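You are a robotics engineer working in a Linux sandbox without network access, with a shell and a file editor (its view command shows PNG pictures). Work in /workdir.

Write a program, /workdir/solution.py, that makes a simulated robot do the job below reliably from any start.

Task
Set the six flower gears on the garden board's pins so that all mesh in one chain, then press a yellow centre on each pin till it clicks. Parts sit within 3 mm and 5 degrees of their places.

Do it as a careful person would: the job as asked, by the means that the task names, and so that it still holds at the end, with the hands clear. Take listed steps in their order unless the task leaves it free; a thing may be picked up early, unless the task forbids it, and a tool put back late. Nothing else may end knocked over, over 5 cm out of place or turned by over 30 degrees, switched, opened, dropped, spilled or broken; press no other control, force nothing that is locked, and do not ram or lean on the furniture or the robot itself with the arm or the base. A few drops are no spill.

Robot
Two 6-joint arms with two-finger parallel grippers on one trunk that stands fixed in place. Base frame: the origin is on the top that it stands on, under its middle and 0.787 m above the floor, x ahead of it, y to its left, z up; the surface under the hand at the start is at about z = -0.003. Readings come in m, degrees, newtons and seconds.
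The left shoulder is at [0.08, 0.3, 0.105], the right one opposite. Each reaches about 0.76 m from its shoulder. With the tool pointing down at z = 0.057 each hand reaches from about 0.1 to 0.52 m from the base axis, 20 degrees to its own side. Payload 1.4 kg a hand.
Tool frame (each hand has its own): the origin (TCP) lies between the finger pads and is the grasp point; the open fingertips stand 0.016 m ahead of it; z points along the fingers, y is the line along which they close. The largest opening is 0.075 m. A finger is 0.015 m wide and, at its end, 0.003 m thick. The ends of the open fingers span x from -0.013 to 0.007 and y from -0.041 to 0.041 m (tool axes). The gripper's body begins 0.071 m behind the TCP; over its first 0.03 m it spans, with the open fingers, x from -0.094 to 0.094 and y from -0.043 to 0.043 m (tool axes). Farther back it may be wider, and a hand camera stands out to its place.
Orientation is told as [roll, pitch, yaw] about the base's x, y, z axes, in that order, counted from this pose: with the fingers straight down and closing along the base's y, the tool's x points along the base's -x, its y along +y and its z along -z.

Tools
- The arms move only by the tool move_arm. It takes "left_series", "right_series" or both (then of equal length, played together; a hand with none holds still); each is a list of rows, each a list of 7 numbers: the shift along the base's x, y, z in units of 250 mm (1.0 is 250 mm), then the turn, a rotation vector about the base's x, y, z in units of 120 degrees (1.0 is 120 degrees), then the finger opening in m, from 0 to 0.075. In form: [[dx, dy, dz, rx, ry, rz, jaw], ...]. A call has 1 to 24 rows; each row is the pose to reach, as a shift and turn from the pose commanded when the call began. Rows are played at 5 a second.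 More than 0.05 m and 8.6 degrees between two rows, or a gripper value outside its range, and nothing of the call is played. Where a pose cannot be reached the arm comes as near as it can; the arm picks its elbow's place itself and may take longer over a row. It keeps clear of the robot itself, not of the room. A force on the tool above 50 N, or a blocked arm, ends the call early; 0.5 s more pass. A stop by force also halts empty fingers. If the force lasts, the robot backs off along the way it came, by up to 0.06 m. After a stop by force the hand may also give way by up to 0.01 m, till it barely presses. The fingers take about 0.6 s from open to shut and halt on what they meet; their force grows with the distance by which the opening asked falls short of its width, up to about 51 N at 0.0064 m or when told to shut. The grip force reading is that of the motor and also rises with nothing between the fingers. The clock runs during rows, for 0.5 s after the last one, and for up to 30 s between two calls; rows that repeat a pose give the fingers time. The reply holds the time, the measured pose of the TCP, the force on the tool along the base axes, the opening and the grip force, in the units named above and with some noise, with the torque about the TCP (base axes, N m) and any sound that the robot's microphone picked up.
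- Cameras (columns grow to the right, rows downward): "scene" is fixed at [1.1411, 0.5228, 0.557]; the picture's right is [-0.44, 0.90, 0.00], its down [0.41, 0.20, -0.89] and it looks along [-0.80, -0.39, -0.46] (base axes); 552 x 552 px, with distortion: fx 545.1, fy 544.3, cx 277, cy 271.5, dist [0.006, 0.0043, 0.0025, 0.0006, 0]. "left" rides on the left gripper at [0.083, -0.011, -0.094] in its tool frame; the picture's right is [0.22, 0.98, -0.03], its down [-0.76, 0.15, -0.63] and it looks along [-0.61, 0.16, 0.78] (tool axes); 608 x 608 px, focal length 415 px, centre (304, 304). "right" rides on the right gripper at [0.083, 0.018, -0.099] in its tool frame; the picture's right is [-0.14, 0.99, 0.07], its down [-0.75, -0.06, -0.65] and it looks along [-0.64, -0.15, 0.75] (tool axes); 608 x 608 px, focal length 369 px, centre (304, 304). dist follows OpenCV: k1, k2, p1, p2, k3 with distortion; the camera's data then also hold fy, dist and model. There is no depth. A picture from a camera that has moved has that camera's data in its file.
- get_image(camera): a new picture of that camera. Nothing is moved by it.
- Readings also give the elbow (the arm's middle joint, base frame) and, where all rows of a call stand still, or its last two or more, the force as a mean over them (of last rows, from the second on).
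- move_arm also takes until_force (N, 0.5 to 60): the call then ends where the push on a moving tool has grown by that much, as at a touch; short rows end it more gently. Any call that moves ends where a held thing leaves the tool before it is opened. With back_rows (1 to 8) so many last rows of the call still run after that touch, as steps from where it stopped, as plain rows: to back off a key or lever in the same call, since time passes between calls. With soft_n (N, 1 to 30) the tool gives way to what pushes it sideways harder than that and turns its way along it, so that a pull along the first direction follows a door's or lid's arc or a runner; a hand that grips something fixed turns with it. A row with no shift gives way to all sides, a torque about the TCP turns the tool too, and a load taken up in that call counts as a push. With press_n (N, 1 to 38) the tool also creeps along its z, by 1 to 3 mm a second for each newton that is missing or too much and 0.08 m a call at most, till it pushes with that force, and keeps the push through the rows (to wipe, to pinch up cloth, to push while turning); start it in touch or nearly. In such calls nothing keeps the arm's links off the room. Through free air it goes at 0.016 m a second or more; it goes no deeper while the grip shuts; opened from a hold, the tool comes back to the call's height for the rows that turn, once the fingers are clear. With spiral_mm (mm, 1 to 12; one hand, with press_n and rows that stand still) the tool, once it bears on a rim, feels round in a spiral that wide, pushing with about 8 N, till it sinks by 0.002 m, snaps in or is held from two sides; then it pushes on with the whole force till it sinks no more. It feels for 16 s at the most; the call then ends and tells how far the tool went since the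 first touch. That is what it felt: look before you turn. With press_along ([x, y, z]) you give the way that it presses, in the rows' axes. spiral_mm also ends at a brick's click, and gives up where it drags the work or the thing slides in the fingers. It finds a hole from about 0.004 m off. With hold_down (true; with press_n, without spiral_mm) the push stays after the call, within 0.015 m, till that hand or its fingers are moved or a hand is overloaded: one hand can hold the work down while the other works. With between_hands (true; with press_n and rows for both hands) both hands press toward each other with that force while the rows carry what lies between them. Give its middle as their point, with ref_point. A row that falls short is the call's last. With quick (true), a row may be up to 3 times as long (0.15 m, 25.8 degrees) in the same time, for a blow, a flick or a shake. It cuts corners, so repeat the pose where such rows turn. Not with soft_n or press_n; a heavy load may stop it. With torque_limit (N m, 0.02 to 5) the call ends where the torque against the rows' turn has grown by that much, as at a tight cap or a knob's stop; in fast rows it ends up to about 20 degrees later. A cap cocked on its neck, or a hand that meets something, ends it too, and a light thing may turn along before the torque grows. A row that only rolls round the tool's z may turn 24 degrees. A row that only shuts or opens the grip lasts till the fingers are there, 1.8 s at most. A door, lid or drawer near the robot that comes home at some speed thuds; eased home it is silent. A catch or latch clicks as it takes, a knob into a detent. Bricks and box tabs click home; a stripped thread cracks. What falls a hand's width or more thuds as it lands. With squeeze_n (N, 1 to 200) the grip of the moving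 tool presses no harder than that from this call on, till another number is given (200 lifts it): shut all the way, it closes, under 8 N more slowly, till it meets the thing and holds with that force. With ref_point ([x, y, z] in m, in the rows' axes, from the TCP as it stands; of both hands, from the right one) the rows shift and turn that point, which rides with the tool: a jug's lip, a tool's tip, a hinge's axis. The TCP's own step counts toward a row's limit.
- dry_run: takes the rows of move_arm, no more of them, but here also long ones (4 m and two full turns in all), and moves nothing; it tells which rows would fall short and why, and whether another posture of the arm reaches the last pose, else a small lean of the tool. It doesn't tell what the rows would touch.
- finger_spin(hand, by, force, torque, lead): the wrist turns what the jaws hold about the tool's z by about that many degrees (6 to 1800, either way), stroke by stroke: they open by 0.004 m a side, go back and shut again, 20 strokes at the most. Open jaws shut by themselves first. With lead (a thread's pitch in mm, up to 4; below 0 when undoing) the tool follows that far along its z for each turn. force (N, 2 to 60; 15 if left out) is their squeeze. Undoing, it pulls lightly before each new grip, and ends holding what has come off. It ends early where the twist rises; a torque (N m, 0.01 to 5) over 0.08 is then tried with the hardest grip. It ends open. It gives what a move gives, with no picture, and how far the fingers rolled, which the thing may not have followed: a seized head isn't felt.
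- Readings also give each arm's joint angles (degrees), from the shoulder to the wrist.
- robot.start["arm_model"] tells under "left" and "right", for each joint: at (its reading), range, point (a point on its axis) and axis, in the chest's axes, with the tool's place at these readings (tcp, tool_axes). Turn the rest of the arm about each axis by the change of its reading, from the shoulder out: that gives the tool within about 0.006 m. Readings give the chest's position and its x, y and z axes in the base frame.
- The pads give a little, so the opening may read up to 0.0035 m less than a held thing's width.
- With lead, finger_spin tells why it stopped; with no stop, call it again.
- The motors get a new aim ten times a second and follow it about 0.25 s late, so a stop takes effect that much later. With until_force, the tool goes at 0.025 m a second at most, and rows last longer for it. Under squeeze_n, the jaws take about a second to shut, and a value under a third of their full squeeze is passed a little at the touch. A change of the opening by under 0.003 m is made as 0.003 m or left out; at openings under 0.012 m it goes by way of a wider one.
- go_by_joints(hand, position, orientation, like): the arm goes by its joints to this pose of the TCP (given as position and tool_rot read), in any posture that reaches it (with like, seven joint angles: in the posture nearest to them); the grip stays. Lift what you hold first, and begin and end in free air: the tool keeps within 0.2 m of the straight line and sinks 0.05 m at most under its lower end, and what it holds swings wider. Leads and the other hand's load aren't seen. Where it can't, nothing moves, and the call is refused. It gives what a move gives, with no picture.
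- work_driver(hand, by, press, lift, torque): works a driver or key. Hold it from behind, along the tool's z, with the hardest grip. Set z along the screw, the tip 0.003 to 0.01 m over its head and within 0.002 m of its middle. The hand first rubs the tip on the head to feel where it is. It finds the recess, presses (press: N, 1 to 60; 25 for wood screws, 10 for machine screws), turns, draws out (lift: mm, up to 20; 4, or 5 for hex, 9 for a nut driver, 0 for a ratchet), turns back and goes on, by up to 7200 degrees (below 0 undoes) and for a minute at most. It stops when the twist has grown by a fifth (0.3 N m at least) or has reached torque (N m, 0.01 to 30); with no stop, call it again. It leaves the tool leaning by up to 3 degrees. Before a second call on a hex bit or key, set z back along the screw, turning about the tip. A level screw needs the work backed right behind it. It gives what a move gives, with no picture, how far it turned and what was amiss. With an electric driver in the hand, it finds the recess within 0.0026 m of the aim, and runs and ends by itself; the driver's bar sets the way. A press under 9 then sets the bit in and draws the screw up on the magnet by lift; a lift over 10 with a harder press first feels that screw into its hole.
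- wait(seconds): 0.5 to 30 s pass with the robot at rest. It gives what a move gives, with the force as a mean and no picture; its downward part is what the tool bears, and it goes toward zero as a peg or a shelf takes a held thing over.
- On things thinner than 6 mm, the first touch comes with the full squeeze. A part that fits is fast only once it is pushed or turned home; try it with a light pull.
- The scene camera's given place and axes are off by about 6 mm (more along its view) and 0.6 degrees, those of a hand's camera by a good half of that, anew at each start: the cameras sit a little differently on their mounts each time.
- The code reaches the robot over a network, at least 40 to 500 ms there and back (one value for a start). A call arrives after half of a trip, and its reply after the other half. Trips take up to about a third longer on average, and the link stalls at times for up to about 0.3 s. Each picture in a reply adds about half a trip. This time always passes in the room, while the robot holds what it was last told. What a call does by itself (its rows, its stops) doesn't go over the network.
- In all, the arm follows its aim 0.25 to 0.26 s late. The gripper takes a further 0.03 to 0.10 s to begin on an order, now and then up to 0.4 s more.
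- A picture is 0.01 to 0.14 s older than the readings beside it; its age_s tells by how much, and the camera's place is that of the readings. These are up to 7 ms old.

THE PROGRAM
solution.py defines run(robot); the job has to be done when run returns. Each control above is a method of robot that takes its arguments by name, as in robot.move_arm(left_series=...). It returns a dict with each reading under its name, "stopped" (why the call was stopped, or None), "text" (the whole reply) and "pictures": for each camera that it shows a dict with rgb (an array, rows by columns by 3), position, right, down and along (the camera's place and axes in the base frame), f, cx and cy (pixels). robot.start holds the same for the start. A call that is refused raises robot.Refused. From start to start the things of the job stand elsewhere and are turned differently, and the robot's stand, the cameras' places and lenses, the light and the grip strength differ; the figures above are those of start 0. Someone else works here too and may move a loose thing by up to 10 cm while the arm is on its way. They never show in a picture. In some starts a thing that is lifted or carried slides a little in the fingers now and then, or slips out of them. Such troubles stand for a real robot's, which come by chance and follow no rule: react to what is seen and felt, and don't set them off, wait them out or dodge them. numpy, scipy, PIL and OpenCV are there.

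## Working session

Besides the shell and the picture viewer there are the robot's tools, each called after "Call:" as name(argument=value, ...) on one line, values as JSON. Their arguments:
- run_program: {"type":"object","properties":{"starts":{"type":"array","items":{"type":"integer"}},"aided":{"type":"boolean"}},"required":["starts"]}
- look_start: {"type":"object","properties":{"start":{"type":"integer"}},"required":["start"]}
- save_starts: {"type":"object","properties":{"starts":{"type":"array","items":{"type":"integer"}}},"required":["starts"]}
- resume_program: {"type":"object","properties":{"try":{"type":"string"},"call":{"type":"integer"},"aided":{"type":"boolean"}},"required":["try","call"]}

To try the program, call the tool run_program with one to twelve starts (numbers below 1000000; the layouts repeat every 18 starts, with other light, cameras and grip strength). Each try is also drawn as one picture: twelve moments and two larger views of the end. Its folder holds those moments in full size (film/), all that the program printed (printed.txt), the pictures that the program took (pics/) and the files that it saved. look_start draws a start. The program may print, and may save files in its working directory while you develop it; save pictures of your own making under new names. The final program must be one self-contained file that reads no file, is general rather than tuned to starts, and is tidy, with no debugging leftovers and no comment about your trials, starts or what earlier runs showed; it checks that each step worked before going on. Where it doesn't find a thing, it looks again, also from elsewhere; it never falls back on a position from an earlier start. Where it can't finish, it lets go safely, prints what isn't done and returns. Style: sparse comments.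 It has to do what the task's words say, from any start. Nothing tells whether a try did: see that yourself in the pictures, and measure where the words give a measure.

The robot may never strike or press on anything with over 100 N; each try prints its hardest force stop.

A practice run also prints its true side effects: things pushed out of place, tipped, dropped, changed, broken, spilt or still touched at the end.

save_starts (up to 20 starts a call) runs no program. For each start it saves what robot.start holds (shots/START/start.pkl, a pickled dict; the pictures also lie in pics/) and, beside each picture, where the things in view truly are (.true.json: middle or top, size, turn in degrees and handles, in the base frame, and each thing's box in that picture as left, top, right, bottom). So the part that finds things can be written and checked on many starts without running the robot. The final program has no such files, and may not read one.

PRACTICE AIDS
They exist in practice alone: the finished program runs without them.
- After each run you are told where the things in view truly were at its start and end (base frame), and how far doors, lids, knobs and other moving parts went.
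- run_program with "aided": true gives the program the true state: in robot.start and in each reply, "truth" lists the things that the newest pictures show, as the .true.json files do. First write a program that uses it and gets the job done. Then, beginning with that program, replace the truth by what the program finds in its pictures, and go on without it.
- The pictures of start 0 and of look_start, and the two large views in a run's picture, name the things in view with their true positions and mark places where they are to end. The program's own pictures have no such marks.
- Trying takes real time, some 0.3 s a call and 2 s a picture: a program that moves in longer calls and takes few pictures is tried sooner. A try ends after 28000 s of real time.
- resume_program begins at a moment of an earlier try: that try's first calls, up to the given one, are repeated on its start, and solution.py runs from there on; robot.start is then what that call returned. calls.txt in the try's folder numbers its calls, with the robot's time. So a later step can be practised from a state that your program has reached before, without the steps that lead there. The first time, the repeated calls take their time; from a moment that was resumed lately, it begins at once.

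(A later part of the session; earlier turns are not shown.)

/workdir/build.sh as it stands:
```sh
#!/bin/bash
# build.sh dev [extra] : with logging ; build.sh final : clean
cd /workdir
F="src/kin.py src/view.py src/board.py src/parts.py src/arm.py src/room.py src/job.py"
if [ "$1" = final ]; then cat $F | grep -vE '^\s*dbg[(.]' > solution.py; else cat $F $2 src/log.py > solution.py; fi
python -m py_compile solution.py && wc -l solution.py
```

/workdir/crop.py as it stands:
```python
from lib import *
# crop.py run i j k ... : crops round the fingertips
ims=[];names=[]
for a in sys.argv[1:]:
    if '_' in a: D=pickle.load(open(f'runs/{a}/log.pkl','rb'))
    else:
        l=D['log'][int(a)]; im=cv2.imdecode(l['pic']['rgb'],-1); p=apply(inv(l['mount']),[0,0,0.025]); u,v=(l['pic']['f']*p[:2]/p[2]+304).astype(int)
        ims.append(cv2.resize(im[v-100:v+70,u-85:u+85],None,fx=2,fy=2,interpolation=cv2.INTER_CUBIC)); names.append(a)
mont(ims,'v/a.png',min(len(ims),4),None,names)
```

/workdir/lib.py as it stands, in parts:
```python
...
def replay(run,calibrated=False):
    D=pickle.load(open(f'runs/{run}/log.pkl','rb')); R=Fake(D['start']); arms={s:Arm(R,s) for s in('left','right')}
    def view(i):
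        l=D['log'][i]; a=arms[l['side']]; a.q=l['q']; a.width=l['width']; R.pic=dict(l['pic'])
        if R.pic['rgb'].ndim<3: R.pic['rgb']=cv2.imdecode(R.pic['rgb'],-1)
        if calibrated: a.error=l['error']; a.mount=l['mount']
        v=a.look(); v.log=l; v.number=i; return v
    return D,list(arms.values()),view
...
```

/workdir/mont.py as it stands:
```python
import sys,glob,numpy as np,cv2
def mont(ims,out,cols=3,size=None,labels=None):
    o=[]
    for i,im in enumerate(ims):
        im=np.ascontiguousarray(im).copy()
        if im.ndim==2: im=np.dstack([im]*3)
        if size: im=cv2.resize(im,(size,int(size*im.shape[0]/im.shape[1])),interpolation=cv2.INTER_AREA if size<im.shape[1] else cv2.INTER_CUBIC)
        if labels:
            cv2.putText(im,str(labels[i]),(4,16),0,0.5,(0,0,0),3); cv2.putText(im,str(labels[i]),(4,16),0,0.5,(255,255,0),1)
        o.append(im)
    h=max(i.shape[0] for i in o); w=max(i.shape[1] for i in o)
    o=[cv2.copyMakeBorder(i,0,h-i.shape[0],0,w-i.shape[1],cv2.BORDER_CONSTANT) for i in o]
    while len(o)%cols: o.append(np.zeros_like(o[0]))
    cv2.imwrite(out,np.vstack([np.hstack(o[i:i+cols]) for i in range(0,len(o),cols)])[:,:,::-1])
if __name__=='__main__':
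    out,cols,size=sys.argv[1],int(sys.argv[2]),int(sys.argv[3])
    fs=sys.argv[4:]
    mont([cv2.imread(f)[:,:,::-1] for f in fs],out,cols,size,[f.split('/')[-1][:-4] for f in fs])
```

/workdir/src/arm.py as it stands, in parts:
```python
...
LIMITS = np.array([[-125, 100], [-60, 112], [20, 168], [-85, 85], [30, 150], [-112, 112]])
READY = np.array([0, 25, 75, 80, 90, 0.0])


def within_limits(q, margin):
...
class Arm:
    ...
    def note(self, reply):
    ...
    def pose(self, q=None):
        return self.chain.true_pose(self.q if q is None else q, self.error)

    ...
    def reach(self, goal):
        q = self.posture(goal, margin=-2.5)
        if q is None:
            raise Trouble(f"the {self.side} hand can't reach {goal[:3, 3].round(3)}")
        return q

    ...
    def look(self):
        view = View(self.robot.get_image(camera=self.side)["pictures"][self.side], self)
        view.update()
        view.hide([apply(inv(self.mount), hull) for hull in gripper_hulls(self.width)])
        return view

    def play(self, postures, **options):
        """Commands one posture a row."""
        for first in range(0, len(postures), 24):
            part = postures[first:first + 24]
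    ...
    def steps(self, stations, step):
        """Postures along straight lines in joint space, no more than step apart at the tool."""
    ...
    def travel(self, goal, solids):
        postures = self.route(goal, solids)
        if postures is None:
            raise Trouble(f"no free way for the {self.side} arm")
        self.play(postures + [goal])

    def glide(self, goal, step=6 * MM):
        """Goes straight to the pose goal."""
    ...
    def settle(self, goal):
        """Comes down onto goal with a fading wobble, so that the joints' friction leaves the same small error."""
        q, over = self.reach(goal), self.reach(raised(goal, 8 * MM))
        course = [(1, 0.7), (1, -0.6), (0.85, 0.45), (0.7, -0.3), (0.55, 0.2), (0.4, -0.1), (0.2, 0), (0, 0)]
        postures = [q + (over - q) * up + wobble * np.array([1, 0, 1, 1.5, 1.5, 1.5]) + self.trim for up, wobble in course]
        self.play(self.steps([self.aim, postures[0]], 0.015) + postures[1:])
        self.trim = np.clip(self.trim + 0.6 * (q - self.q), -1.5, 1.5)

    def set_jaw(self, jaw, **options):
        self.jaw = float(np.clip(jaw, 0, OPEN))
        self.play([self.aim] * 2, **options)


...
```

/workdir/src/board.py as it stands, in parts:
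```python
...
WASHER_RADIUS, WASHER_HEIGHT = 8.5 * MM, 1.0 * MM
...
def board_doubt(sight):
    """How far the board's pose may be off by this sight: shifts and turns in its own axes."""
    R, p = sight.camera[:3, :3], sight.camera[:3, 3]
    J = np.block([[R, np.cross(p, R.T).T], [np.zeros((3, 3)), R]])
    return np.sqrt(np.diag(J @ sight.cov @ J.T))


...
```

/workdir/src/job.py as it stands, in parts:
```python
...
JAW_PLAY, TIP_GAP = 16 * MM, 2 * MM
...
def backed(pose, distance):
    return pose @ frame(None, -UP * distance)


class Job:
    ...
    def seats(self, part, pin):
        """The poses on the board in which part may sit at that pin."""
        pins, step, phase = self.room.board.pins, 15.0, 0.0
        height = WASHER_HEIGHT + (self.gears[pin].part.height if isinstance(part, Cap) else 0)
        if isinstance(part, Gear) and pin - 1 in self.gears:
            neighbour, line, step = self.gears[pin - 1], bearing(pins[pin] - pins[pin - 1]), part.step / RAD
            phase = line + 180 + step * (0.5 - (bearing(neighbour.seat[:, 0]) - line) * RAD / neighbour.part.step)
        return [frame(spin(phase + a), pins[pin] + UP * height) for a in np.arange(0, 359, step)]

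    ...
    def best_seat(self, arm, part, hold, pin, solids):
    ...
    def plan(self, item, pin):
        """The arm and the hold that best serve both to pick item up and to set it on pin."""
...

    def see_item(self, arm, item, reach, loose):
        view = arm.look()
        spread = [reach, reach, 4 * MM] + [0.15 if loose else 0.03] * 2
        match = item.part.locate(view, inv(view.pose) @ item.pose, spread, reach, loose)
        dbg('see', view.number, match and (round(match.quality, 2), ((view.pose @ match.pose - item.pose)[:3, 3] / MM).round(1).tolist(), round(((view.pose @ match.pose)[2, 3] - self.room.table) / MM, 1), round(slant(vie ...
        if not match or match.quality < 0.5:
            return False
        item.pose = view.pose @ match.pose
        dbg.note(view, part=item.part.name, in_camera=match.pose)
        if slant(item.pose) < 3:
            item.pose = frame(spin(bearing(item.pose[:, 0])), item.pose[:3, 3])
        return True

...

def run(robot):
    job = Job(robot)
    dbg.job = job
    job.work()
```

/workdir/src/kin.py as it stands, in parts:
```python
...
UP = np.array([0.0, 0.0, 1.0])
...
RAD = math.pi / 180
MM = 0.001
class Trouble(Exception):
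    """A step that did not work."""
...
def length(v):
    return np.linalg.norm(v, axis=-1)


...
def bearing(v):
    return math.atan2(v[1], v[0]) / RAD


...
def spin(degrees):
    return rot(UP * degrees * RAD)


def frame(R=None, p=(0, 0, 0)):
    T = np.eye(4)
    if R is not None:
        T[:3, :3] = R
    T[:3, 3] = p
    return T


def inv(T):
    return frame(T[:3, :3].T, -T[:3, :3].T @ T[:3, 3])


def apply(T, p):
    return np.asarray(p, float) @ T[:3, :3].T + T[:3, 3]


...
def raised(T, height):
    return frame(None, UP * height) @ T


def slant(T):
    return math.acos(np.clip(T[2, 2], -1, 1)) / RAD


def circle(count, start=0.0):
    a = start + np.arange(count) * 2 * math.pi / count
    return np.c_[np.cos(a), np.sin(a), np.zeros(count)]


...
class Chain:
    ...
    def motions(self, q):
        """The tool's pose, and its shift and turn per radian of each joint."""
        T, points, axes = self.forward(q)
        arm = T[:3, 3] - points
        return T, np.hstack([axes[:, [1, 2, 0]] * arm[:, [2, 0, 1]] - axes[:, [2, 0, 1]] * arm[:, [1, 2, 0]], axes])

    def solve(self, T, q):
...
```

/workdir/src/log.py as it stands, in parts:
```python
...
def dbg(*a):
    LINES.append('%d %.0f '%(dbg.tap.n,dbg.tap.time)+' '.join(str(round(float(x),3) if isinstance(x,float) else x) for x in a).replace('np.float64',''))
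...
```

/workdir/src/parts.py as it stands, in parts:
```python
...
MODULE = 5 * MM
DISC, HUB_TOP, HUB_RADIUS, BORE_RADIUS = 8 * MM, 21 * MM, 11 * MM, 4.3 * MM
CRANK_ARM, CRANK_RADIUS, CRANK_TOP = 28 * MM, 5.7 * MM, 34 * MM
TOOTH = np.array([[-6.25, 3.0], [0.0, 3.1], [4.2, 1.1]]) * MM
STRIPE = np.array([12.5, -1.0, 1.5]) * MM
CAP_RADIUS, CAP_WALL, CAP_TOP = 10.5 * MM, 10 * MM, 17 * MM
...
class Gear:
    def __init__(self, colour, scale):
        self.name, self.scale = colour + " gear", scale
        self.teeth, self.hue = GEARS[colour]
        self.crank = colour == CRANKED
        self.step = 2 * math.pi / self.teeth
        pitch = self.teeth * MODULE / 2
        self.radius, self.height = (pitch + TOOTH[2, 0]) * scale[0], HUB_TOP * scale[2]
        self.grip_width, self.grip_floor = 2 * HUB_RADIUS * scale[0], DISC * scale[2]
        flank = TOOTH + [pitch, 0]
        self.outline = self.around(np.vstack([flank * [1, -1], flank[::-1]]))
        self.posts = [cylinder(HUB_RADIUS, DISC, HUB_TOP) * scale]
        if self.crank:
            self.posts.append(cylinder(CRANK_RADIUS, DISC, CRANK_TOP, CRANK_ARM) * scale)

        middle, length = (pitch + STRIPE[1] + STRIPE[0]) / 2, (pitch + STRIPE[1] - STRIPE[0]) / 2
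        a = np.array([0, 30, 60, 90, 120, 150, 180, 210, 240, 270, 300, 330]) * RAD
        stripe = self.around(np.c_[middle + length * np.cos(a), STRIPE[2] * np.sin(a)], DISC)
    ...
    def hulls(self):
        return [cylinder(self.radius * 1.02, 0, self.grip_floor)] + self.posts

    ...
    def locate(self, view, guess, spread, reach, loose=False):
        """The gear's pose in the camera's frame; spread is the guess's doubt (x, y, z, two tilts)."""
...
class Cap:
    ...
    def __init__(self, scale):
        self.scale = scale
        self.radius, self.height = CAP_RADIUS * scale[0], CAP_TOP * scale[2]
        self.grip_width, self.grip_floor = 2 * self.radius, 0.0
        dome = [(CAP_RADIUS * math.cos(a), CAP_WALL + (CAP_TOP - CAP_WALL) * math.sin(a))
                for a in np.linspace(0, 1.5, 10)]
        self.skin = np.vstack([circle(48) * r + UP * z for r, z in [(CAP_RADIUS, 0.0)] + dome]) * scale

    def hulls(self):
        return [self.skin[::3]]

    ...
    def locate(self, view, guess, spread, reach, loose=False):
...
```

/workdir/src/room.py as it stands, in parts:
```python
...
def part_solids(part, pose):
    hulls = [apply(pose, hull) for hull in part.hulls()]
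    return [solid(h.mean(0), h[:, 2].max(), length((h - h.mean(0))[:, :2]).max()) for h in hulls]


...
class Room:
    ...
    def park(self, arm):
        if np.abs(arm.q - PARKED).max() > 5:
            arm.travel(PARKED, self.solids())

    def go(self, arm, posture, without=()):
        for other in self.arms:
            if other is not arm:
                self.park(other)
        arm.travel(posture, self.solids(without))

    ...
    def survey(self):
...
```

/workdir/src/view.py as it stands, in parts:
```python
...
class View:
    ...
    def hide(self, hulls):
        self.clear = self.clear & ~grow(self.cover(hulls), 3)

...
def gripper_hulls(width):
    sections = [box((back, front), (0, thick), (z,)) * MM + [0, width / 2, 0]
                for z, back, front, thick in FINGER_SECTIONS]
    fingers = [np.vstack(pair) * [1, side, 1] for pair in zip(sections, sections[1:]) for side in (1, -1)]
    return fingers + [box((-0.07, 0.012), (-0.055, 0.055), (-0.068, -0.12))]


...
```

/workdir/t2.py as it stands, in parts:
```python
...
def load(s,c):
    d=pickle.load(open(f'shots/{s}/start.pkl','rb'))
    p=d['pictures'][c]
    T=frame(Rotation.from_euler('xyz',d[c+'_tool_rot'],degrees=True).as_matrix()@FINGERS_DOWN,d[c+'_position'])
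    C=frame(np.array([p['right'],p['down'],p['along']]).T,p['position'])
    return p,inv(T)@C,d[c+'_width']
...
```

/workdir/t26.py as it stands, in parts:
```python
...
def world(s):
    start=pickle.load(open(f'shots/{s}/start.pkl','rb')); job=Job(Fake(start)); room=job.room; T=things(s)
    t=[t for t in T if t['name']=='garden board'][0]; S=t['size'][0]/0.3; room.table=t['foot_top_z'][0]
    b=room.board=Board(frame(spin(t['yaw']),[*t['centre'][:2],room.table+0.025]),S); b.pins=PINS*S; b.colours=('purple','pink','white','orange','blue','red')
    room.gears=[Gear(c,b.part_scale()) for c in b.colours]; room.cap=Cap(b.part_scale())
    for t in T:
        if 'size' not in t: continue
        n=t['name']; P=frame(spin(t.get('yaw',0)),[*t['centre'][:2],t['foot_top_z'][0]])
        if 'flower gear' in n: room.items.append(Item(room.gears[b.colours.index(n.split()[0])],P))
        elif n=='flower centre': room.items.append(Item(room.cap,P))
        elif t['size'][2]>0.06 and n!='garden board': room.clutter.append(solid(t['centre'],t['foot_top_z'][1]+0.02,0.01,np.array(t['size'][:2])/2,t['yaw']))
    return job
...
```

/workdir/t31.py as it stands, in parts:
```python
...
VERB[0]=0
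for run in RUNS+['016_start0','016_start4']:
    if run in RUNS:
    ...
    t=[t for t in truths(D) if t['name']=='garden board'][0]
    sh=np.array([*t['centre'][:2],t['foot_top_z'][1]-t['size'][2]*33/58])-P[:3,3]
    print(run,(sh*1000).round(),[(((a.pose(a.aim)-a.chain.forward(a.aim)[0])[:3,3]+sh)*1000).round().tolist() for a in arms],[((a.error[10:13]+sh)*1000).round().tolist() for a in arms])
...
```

```bash
cd /workdir && python - <<'E'
from lib import *
D,arms,view=replay('016_start0')
for i in list(range(100,109))+list(range(114,124)):
    l=D['log'][i]; T=l['truth']; g=[t for t in T if t['name'].startswith('purple f' if i<110 else 'pink')][0]
    c=min([t for t in T if t['name']=='flower centre'],key=lambda t:length(np.array(t['centre'])-g['centre']))
    print(i,((np.array(c['centre'])-g['centre'])*1000).round(1),c['foot_top_z'],g['foot_top_z'],c['tilt'],c['size'],l['width'])
E
python crop.py 016_start0 117 118 120 122
```

```text
100 [-3.  0. 45.] [0.069, 0.085] [0.022, 0.042] 0 [0.02, 0.02, 0.016] 0.0186
101 [-5.  2. 30.] [0.054, 0.071] [0.022, 0.042] 0 [0.02, 0.02, 0.016] 0.0186
102 [ 0.  0. 20.] [0.044, 0.061] [0.022, 0.042] 1 [0.02, 0.02, 0.016] 0.0186
103 [ 0. -1. 20.] [0.044, 0.061] [0.022, 0.042] 1 [0.02, 0.02, 0.016] 0.0186
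104 [ 0. -1. 20.] [0.044, 0.061] [0.022, 0.042] 2 [0.02, 0.02, 0.016] 0.0186
105 [ 0. -1. 20.] [0.043, 0.061] [0.022, 0.042] 2 [0.02, 0.02, 0.016] 0.0186
106 [ 0. -1. 20.] [0.043, 0.061] [0.022, 0.042] 3 [0.02, 0.02, 0.016] 0.0186
107 [-1. -1. 20.] [0.043, 0.061] [0.022, 0.042] 4 [0.02, 0.02, 0.016] 0.0186
108 [ 0. -1. 20.] [0.044, 0.06] [0.022, 0.042] 0 [0.02, 0.02, 0.016] 0.0355
114 [-2.  1. 35.] [0.059, 0.076] [0.022, 0.042] 1 [0.02, 0.02, 0.016] 0.0182
115 [-2.  2. 30.] [0.053, 0.07] [0.022, 0.042] 0 [0.02, 0.02, 0.016] 0.0182
116 [-3.  3. 30.] [0.053, 0.07] [0.022, 0.042] 1 [0.02, 0.02, 0.016] 0.0182
117 [ 1.  0. 24.] [0.047, 0.064] [0.022, 0.042] 1 [0.02, 0.02, 0.016] 0.0182
118 [ 1.  0. 20.] [0.044, 0.061] [0.022, 0.042] 2 [0.02, 0.02, 0.016] 0.0182
119 [ 1.  0. 20.] [0.044, 0.061] [0.022, 0.042] 2 [0.02, 0.02, 0.016] 0.0182
120 [ 1.  0. 20.] [0.043, 0.061] [0.022, 0.042] 3 [0.02, 0.02, 0.016] 0.0182
121 [ 1.  0. 20.] [0.043, 0.061] [0.022, 0.042] 4 [0.02, 0.02, 0.016] 0.0182
122 [ 1.  0. 20.] [0.043, 0.061] [0.022, 0.042] 5 [0.02, 0.02, 0.016] 0.0182
123 [ 28. -52.  20.] [0.044, 0.06] [0.022, 0.042] 0 [0.02, 0.02, 0.016] 0.0352
```

View /workdir/v/a.png

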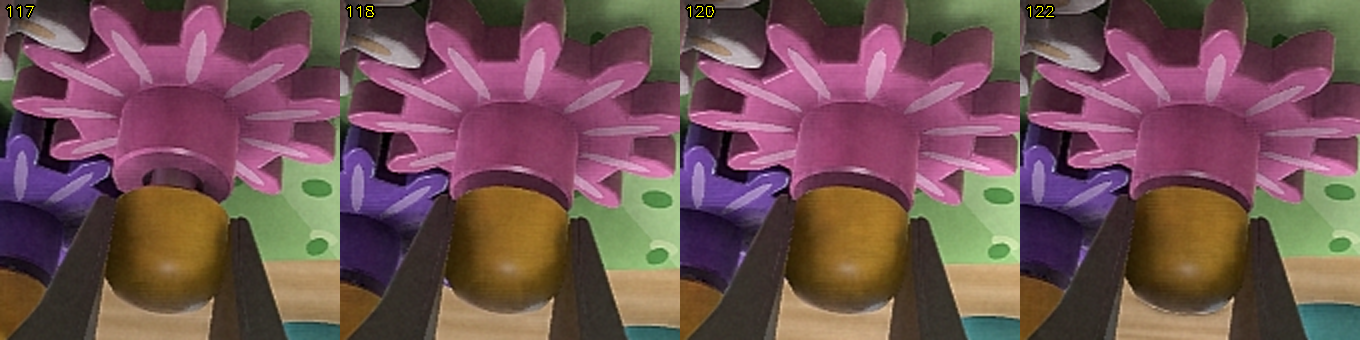

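```bash
cd /workdir && python - <<'E'
s=open('src/parts.py').read()
s=s.replace("DISC, HUB_TOP, HUB_RADIUS, BORE_RADIUS = 8 * MM, 21 * MM, 11 * MM, 4.3 * MM","DISC, HUB_TOP, HUB_RADIUS, BORE_RADIUS = 7.4 * MM, 20.2 * MM, 10.95 * MM, 4.35 * MM")
s=s.replace("[[-6.25, 3.0], [0.0, 3.1], [4.2, 1.1]]","[[-6.25, 3.0], [0.0, 3.2], [4.0, 1.1]]").replace("[12.5, -1.0, 1.5]","[12.2, -1.3, 1.35]")
s=s.replace("        self.grip_width, self.grip_floor = 2 * HUB_RADIUS * scale[0], DISC * scale[2]\n","        self.grip_width, self.grip_floor, self.seat_height = 2 * HUB_RADIUS * scale[0], DISC * scale[2], 1.5 * MM\n")
s=s.replace("        self.grip_width, self.grip_floor = 2 * self.radius, 0.0\n","        self.grip_width, self.grip_floor, self.seat_height = 2 * self.radius, 0.0, 23.5 * MM * scale[2]\n")
open('src/parts.py','w').write(s)

s=open('src/arm.py').read()
s=s.replace("READY = np.array([0, 25, 75, 80, 90, 0.0])\n","READY = np.array([0, 25, 75, 80, 90, 0.0])\nSTIFFNESS = np.array([80, 80, 80, 10, 10, 10]) * RAD\n")
s=s.replace('''        self.play(postures + [goal])
''','''        self.trim = np.zeros(6)
        self.play(postures + [goal])
''')
s=s.replace('''    def set_jaw(self''','''    def press(self, place, force):
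        """Held up at the pose place, pushes straight down: each soft joint is led on by its torque over its stiffness."""
        q = self.reach(place)
        true = self.chain.solve(place, q)
        lead = np.clip(-force * self.chain.motions(true)[1][:, 2] / STIFFNESS,
                       LIMITS[:, 0] - 2.5 - np.minimum(q, true), LIMITS[:, 1] + 2.5 - np.maximum(q, true))
        self.play(self.steps([self.aim, q + lead], 8 * MM) + [q + lead] * 2)

    def set_jaw(self''')
s=s.replace('''        view.hide([apply(inv(self.mount), hull) for hull in gripper_hulls(self.width)])
        return view
''','''        view.hide([apply(inv(self.mount), hull) for hull in gripper_hulls(self.width)])
        return view

    def held_hulls(self):
        return [apply(inv(self.mount) @ self.grip, hull) for hull in self.held.hulls()] if self.held else []
''')
open('src/arm.py','w').write(s)

s=open('src/job.py').read()
a=s.index("    def see_item("); b=s.index("def run(robot)")
s=s[:a]+'''    def see_item(self, arm, item, reach, loose=False):
        view = arm.look()
        spread = [reach, reach, reach / 4] + [0.15 if loose else 0.03] * 2
        match = item.part.locate(view, inv(view.pose) @ item.pose, spread, reach, loose)
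        dbg('see', view.number, match and (round(match.quality, 2), ((view.pose @ match.pose - item.pose)[:3, 3] / MM).round(1).tolist(), round(((view.pose @ match.pose)[2, 3] - self.room.table) / MM, 1), round(slant(view.pose @ match.pose), 1)))
        if not match or match.quality < 0.5:
            raise Trouble(f"the {item.part.name} isn't where it was")
        item.pose = view.pose @ match.pose
        dbg.note(view, part=item.part.name, in_camera=match.pose)
        if slant(item.pose) < 3:
            item.pose = frame(spin(bearing(item.pose[:, 0])), item.pose[:3, 3])

    def see_grip(self, arm, view):
        spread = [3 * MM, 3 * MM, 2 * MM if isinstance(arm.held, Gear) else 0.15 * MM, 0.02, 0.02]
        match = arm.held.locate(view, inv(arm.mount) @ self.first_grip, spread, 5 * MM)
        dbg('grip', view.number, match and (round(match.quality, 2), ((arm.mount @ match.pose - self.first_grip)[:3, 3] / MM).round(1).tolist(), round((arm.mount @ match.pose)[1, 3] / MM, 2), round(slant(inv(self.first_grip) @ arm.mount @ match.pose), 1)))
        if not match or match.quality < 0.4:
            raise Trouble(f"the {arm.held.name} isn't seen in the hand")
        dbg.note(view, part=arm.held.name, in_camera=match.pose)
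        arm.grip = arm.mount @ match.pose

    def see_board(self, arm, view):
        """The board's pose as this view has it."""
        board = self.room.board
        guess = inv(board.pose) @ view.pose
        view.hide([apply(inv(guess) @ i.seat, h) for i in self.room.items if i.seat is not None for h in i.part.hulls()])
        view.hide(arm.held_hulls())
        sight = board.locate(view, guess)
        seen = view.pose @ inv(sight.camera)
        dbg('board', len(sight.seen), len(sight.uv), (board_doubt(sight)[:3] / MM).round(2).tolist(), ((guess - sight.camera)[:3, 3] / MM).round(1).tolist(), round(slant(seen), 1))
        if len(sight.seen) < max(2, 0.5 * len(sight.uv)):
            raise Trouble("the board isn't where it was")
        dbg.note(view, camera=sight.camera)
        board.place(sight)
        return seen

    def pick(self, item, arm, hold):
        room, part = self.room, item.part
        arm.jaw = part.grip_width + JAW_PLAY
        room.go(arm, arm.reach(backed(item.pose @ hold, 50 * MM)))
        self.see_item(arm, item, 16 * MM, True)
        arm.settle(backed(item.pose @ hold, 22 * MM))
        self.see_item(arm, item, 5 * MM)
        goal = item.pose @ hold
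        arm.glide(goal)
        for _ in range(2):
            dbg('down', ((arm.pose() - goal)[:3, 3] / MM).round(1).tolist())
            if (arm.pose() - goal)[2, 3] > 1.5 * MM:
                arm.play([arm.aim + arm.reach(goal) - arm.q])
        arm.set_jaw(0)
        dbg('width', arm.width / MM, part.grip_width / MM, ((arm.pose() - goal)[:3, 3] / MM).round(1).tolist())
        if abs(arm.width - part.grip_width + 1.2 * MM) > 3 * MM:
            arm.set_jaw(part.grip_width + JAW_PLAY)
            arm.glide(backed(goal, 30 * MM))
            raise Trouble(f"the {part.name} wasn't gripped")
        arm.held, arm.grip, item.pose = part, inv(arm.pose()) @ item.pose, None
        self.first_grip = arm.grip
        arm.glide(raised(goal, 25 * MM))
        self.see_grip(arm, arm.look())

    def put(self, arm, item, pin):
        room, board, part = self.room, self.room.board, item.part
        solids = room.solids([self.gears.get(pin)])
        if pin in self.gears:
            solids += part_solids(self.gears[pin].part, board.pose @ self.gears[pin].seat)[::2]
        seat = self.best_seat(arm, part, inv(arm.grip), pin, solids)[1]
        if seat is None:
            raise Trouble("no seat")
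        rise = board.pin_height - seat[2, 3]
        room.go(arm, arm.reach(raised(board.pose @ seat @ inv(arm.grip), rise + 14 * MM)))

        def observe():
            view = arm.look()
            self.see_grip(arm, view)
            dbg.note(view, seat=seat, pin=pin)
            place = self.see_board(arm, view) @ seat
            off = inv(place) @ arm.pose() @ arm.grip
            dbg('OFF', (off[:3, 3] / MM).round(1).tolist(), round(bearing(off[:, 0]), 1), round(slant(off), 1), arm.load[:3].tolist())
            return place @ inv(arm.grip), off

        goal, off = observe()
        for attempt in range(3):
            arm.settle(raised(goal, rise + 5 * MM))
            goal, off = observe()
            if length(off[:2, 3]) < 1.5 * MM:
                break
        if isinstance(part, Gear):
            arm.glide(raised(goal, rise - 12 * MM), 4 * MM)
            goal, off = observe()
            if off[2, 3] > rise - 5 * MM:
                arm.play([arm.reach(frame(None, d * r * MM) @ raised(goal, rise - 12 * MM)) + arm.trim for r in (3, 5, 7) for d in circle(8)])
                goal, off = observe()
        arm.glide(raised(goal, -5 * MM), 4 * MM)
        goal, off = observe()
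        place = frame(goal[:3, :3], arm.pose()[:3, 3])
        if isinstance(part, Cap):
            for force in (8, 14, 20, 26, 32, 38):
                arm.press(place, force)
                dbg('press', force, [k for k in arm.reply if '_' not in k and k not in('stopped','text','time','truth','pictures') and 'chest' not in k and 'joints allow' not in k])
                _, off = observe()
                if 'click' in arm.reply['text']:
                    break
        arm.press(place, 0)
        arm.set_jaw(part.grip_width + JAW_PLAY)
        dbg('opened', arm.width, ((arm.pose() - place)[:3, 3] / MM).round(1).tolist())
        arm.held, item.seat = None, seat
        arm.glide(raised(place, rise + 14 * MM))
        view = arm.look()
        match = part.locate(view, inv(view.pose) @ board.pose @ seat, [5 * MM] * 3 + [0.03] * 2, 6 * MM)
        off = inv(self.see_board(arm, view) @ seat) @ view.pose @ match.pose
        dbg.note(view, seat=seat, pin=pin, part=part.name, in_camera=match.pose, released=True)
        dbg('SEATED', view.number, round(match.quality, 2), (off[:3, 3] / MM).round(1).tolist(), round(bearing(off[:, 0]), 1), round(slant(off), 1))
        if isinstance(part, Gear):
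            item.seat, self.gears[pin] = seat @ frame(spin(bearing(off[:, 0]))), item

    def work(self):
        room = self.room
        room.survey()
        for pin, gear in enumerate(room.gears):
            item = next(i for i in room.items if i.part is gear)
            arm, hold = self.plan(item, pin)
            self.pick(item, arm, hold)
            self.put(arm, item, pin)
        for pin in range(len(room.gears)):
            for item in [i for i in room.items if i.seat is None and i.pose is not None]:
                try:
                    arm, hold = self.plan(item, pin)
                except Trouble:
                    continue
                self.pick(item, arm, hold)
                self.put(arm, item, pin)
                break
        for arm in self.arms:
            room.park(arm)


'''+s[b:]
s=s.replace("        height = WASHER_HEIGHT + (self.gears[pin].part.height if isinstance(part, Cap) else 0)\n","").replace("pins[pin] + UP * height)","pins[pin] + UP * part.seat_height)")
open('src/job.py','w').write(s)
E
cat > lg.sh <<'E'
#!/bin/bash
# lg.sh run pattern [from-pattern]
grep -E '^[0-9]+ [0-9]+ ' /workdir/runs/$1/dbg.txt | sed -n "/${3:-.}/,\$p" | cut -d' ' -f3- | grep -E "^($2)" | tr -d ',()' | cut -c1-220
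E
chmod +x lg.sh; ./build.sh dev
```

```text
1602 solution.py
```

Call:
run_program(starts=[0,4], aided=true)

```text
start 0: the program ran to its end; ended at 355 s after 220 calls; force stops 0; side effects: garden centre is still touched; picture: runs/017_start0/film.png
truly, at the start (base frame, m): garden board middle [0.441, 0.056, 0.025], turned -7.0 degrees; red flower gear middle [0.512, 0.434, 0.018], turned -70.0 degrees; blue flower gear middle [0.408, -0.177, 0.016], turned 124.0 degrees; orange flower gear middle [0.366, -0.317, 0.012], turned -30.0 degrees; white flower gear middle [0.534, 0.325, 0.012], turned 171.0 degrees; pink flower gear middle [0.426, 0.392, 0.012], turned -128.0 degrees; purple flower gear middle [0.26, -0.286, 0.012], turned 81.0 degrees; flower centre middle [0.474, 0.529, 0.005], turned -89.0 degrees; flower centre middle [0.552, 0.186, 0.005], turned 139.0 degrees; flower centre middle [0.489, 0.334, 0.01], turned 9.0 degrees; flower centre middle [0.328, -0.185, 0.01], turned -51.0 degrees; flower centre middle [0.283, -0.151, 0.01], turned 174.0 degrees; flower centre middle [0.255, -0.207, 0.01], turned -47.0 degrees; activity tray middle [0.32, -0.252, 0.002], turned -104.0 degrees; activity tray middle [0.486, 0.375, 0.002], turned -86.0 degrees; sequins tin middle [0.262, 0.574, 0.054], turned -4.0 degrees
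truly, at the end (base frame, m): garden board middle [0.44, 0.056, 0.025], turned -7.0 degrees; red flower gear middle [0.353, 0.095, 0.038], turned 162.0 degrees; blue flower gear middle [0.395, 0.051, 0.032], turned 143.0 degrees; orange flower gear middle [0.436, 0.081, 0.032], turned 51.0 degrees; white flower gear middle [0.466, 0.044, 0.032], turned 177.0 degrees; pink flower gear middle [0.504, 0.065, 0.032], turned -178.0 degrees; purple flower gear middle [0.532, 0.014, 0.032], turned 146.0 degrees; flower centre middle [0.474, 0.529, 0.005], turned -89.0 degrees; flower centre middle [0.552, 0.186, 0.005], turned 139.0 degrees; flower centre middle [0.531, 0.014, 0.069], turned -27.0 degrees; rinsing beaker middle [0.709, 0.033, 0.045], turned 65.0 degrees; activity tray middle [0.32, -0.252, 0.002], turned -104.0 degrees; folded pyjama top middle [0.685, 0.181, -0.177]; purple pyjama top middle [0.357, -0.64, -0.001], its own corners (two of the hem, then the upper outer ends) [[0.149, -0.4, -0.001], [0.061, -0.754, 0.0], [0.415, -0.936, 0.0], [0.546, -0.404, 0.0]], the middle of its top edge [0.575, -0.693, -0.001], 100% lying open; activity tray middle [0.68, 0.176, -0.206], turned -104.0 degrees; activity tray middle [0.486, 0.375, 0.002], turned -86.0 degrees
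 pin)
    ~~~~~~~~^^^^^^^^^^^^^^^^
  File "solution.py", line 1511, in put
    goal, off = observe()
                ~~~~~~~^^
  File "solution.py", line 1501, in observe
    self.see_grip(arm, view)
    ~~~~~~~~~~~~~^^^^^^^^^^^
  File "solution.py", line 1445, in see_grip
    raise Trouble(f"the {arm.held.name} isn't seen in the hand")
<run_path>.Trouble: the yellow centre isn't seen in the hand

start 4: the program ran to its end; ended at 422 s after 251 calls; force stops 0; side effects: garden centre is still touched; picture: runs/017_start4/film.png
truly, at the start (base frame, m): garden board middle [0.296, -0.028, 0.021], turned 79.0 degrees; red flower gear middle [0.21, -0.362, 0.014], turned -153.0 degrees; blue flower gear middle [0.3, 0.234, 0.007], turned -119.0 degrees; orange flower gear middle [0.353, 0.348, 0.007], turned 150.0 degrees; white flower gear middle [0.208, -0.228, 0.007], turned 89.0 degrees; pink flower gear middle [0.305, -0.332, 0.007], turned -149.0 degrees; purple flower gear middle [0.462, 0.315, 0.007], turned -99.0 degrees; flower centre middle [0.229, -0.473, 0.0], turned -124.0 degrees; flower centre middle [0.297, -0.271, 0.005], turned -64.0 degrees; flower centre middle [0.351, -0.289, 0.005], turned 101.0 degrees; flower centre middle [0.403, 0.264, 0.005], turned 36.0 degrees; flower centre middle [0.36, 0.191, 0.005], turned 150.0 degrees; flower centre middle [0.448, 0.185, 0.005], turned 138.0 degrees; activity tray middle [0.4, 0.28, -0.002], turned 76.0 degrees; activity tray middle [0.255, -0.329, -0.002], turned 77.0 degrees; model tower middle [0.643, 0.426, 0.077], turned -131.0 degrees
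truly, at the end (base frame, m): garden board middle [0.296, -0.028, 0.021], turned 79.0 degrees; red flower gear middle [0.245, -0.124, 0.033], turned -144.0 degrees; blue flower gear middle [0.298, -0.08, 0.027], turned -152.0 degrees; orange flower gear middle [0.268, -0.031, 0.027], turned 125.0 degrees; white flower gear middle [0.312, -0.001, 0.027], turned -168.0 degrees; pink flower gear middle [0.291, 0.044, 0.027], turned -73.0 degrees; purple flower gear middle [0.351, 0.072, 0.027], turned -144.0 degrees; flower centre middle [0.229, -0.473, 0.0], turned -124.0 degrees; flower centre middle [0.351, 0.073, 0.047], turned -16.0 degrees; flower centre middle [0.298, 0.047, 0.069], turned 151.0 degrees; flower centre middle [0.403, 0.264, 0.005], turned 36.0 degrees; flower centre middle [0.36, 0.191, 0.005], turned 150.0 degrees; flower centre middle [0.448, 0.185, 0.005], turned 138.0 degrees; activity tray middle [0.4, 0.28, -0.002], turned 76.0 degrees; seeds tin middle [0.573, 0.054, 0.049], turned -154.0 degrees; purple pyjama top middle [0.363, 0.657, -0.006], its own corners (two of the hem, then the upper outer ends) [[0.57, 0.417, -0.006], [0.66, 0.77, -0.005], [0.307, 0.954, -0.005], [0.173, 0.422, -0.005]], the middle of its top edge [0.146, 0.712, -0.006], 100% lying open
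 pin)
    ~~~~~~~~^^^^^^^^^^^^^^^^
  File "solution.py", line 1508, in put
    goal, off = observe()
                ~~~~~~~^^
  File "solution.py", line 1501, in observe
    self.see_grip(arm, view)
    ~~~~~~~~~~~~~^^^^^^^^^^^
  File "solution.py", line 1445, in see_grip
    raise Trouble(f"the {arm.held.name} isn't seen in the hand")
<run_path>.Trouble: the yellow centre isn't seen in the hand
```

```bash
cd /workdir && ./lg.sh 017_start0 'see|grip|OFF|width' yellow; echo; ./lg.sh 017_start4 'plan|see|grip|OFF|width|press|open|SEAT' yellow;  ./lg.sh 017_start4 'SEAT|width'; python crop.py 017_start0 -3 -2 -1 017_start4 -1
```

```text
see 83 1.0 [0.3 0.7 2.0] 5.0 0.0
see 84 0.98 [-0.1 -1.2 0.2] 5.2 0.0
width 18.6 19.561 [-1.4 -0.1 -1.2]
grip 85 0.89 [-0.4 0.2 0.3] 0.16 0.0
grip 86 0.53 [-0.0 0.2 0.2] 0.23 0.0
OFF [-2.3 -2.1 27.1] 0.1 0.5 [-1.7 1.1 0.6]
grip 87 0.39 [-0.0 0.1 0.3] 0.05 0.0

plan yellow centre 'right' 10 0 6 21
see 82 0.98 [-2.7 -2.7 4.0] 5.8 0.0
see 83 0.9 [0.6 0.2 -0.7] 5.1 0.0
width 20.7 22.203 [-0.0 -1.3 -0.5]
grip 84 0.74 [0.1 -1.5 0.0] -0.23 0.0
grip 85 0.95 [-0.1 -1.8 0.1] -0.51 0.0
OFF [-6.7 -1.5 24.6] -0.4 0.5 [-1.6 -3.1 -0.3]
grip 86 0.9 [-0.0 -1.9 0.1] -0.64 0.0
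OFF [-1.0 1.4 19.1] 0.2 0.4 [0.2 -0.3 1.6]
grip 87 0.8 [0.0 -1.8 0.1] -0.55 0.0
OFF [-0.7 0.4 16.4] 0.3 0.1 [-1.2 0.0 -0.1]
grip 88 0.8 [0.2 -1.6 -0.0] -0.33 0.0
OFF [1.4 0.3 0.2] 0.2 0.5 [1.1 1.6 4.6]
press 8 []
grip 89 0.75 [0.2 -1.6 0.0] -0.36 0.0
OFF [1.4 0.3 0.0] 0.2 0.5 [-0.2 -0.7 6.1]
press 14 []
grip 90 0.75 [0.2 -1.6 0.0] -0.36 0.0
OFF [1.4 0.3 -0.2] 0.1 0.3 [0.4 0.9 15.1]
press 20 ['heard']
grip 91 0.8 [0.2 -1.6 -0.0] -0.36 0.0
OFF [1.4 -0.2 -1.1] 0.1 0.3 [-0.3 0.0 16.7]
press 26 []
grip 92 0.8 [0.1 -1.6 -0.0] -0.32 0.0
OFF [1.5 -0.1 -1.1] 0.1 0.3 [-0.3 -0.7 22.3]
press 32 []
grip 93 0.85 [0.1 -1.6 -0.0] -0.35 0.0
OFF [1.6 -0.2 -1.2] -0.0 0.2 [0.3 0.2 27.9]
press 38 []
grip 94 0.9 [0.0 -1.7 0.0] -0.4 0.0
OFF [1.7 -0.2 -1.3] 0.1 0.2 [-1.0 0.1 31.9]
opened 0.039 [-0.1 1.0 -0.4]
SEATED 95 0.85 [2.0 -0.0 -2.1] 0.1 0.3
plan yellow centre 'right' 5 0 9 12
see 96 1.0 [-4.0 3.9 2.4] 6.7 0.0
see 97 0.78 [0.3 0.7 -0.3] 6.3 0.0
width 20.9 22.203 [-1.6 0.4 -1.6]
grip 98 0.52 [1.1 -0.7 0.0] -1.11 0.0
grip 99 0.32 [0.3 0.4 0.2] -0.06 0.0
width 21.7 23.154 [-0.8 -0.2 -1.6]
SEATED 37 0.74 [0.2 -0.2 -0.1] -0.1 0.1
width 22.0 23.154 [0.7 0.7 1.2]
SEATED 47 0.87 [-0.3 0.2 -0.0] -0.0 0.3
width 22.2 23.154 [-0.6 0.2 0.6]
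SEATED 55 0.88 [-0.3 0.0 0.2] -0.1 0.6
width 22.2 23.154 [-0.8 -0.5 -1.0]
SEATED 65 0.81 [0.5 -0.2 -0.3] -0.1 0.4
width 21.7 23.154 [-0.5 0.2 -0.5]
SEATED 73 0.68 [0.4 -0.2 -0.4] 0.0 0.6
width 21.9 23.154 [1.0 0.2 0.7]
SEATED 81 0.84 [-0.7 -0.2 -0.2] 0.2 0.1
width 20.7 22.203 [-0.0 -1.3 -0.5]
SEATED 95 0.85 [2.0 -0.0 -2.1] 0.1 0.3
width 20.9 22.203 [-1.6 0.4 -1.6]
```

View /workdir/v/a.png

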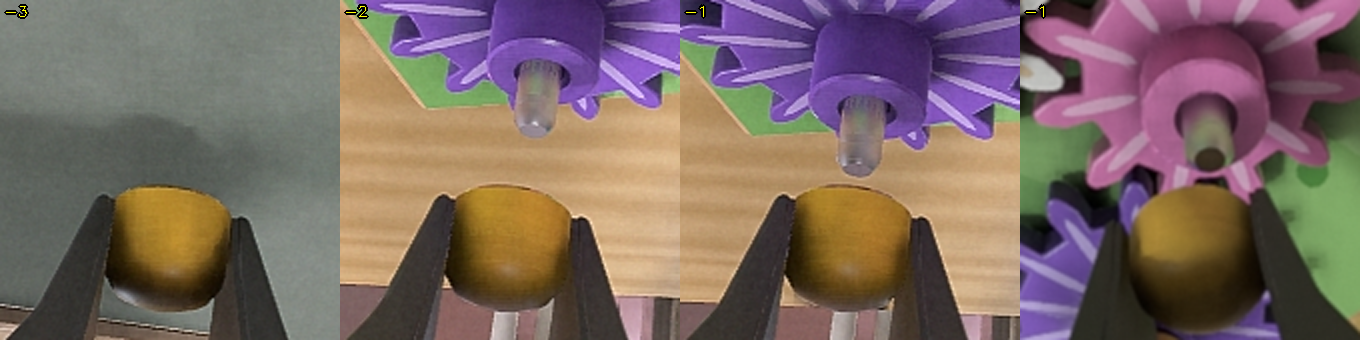

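```bash
cd /workdir && python - <<'E'
from lib import *
for r in ('017_start4','017_start0','016_start0'):
    D=pickle.load(open(f'runs/{r}/log.pkl','rb'))
    print([(m['call'],m['reply']['heard']) for m in D['moves'] if 'heard' in m['reply']])
E
cp -r src src_old2
```

```text
[(229, 'snap')]
[]
[]
```

```bash
cd /workdir && ls && cat build.sh && wc -l src/*.py
```

```text
__pycache__
build.sh
crop.py
dump.py
lg.sh
lib.py
mont.py
pics
runs
shots
show.py
solution.py
src
src_old1
src_old2
start0
t1.py
t10.py
t11.py
t12.py
t13.py
t14.py
t15.py
t16.py
t17.py
t18.py
t19.py
t2.py
t20.py
t21.py
t22.py
t23.py
t24.py
t25.py
t26.py
t27.py
t28.py
t29.py
t3.py
t30.py
t31.py
t32.py
t4.py
t5.py
t6.py
t7.py
t8.py
t9.py
v
#!/bin/bash
# build.sh dev [extra] : with logging ; build.sh final : clean
cd /workdir
F="src/kin.py src/view.py src/board.py src/parts.py src/arm.py src/room.py src/job.py"
if [ "$1" = final ]; then cat $F | grep -vE '^\s*dbg[(.]' > solution.py; else cat $F $2 src/log.py > solution.py; fi
python -m py_compile solution.py && wc -l solution.py
  206 src/arm.py
  340 src/board.py
  216 src/job.py
  187 src/kin.py
   35 src/log.py
  222 src/parts.py
   46 src/probe1.py
   51 src/probe2.py
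   24 src/probe3.py
   13 src/probe4.py
   16 src/probe5.py
   38 src/probe_base.py
  264 src/room.py
  132 src/view.py
 1790 total
```

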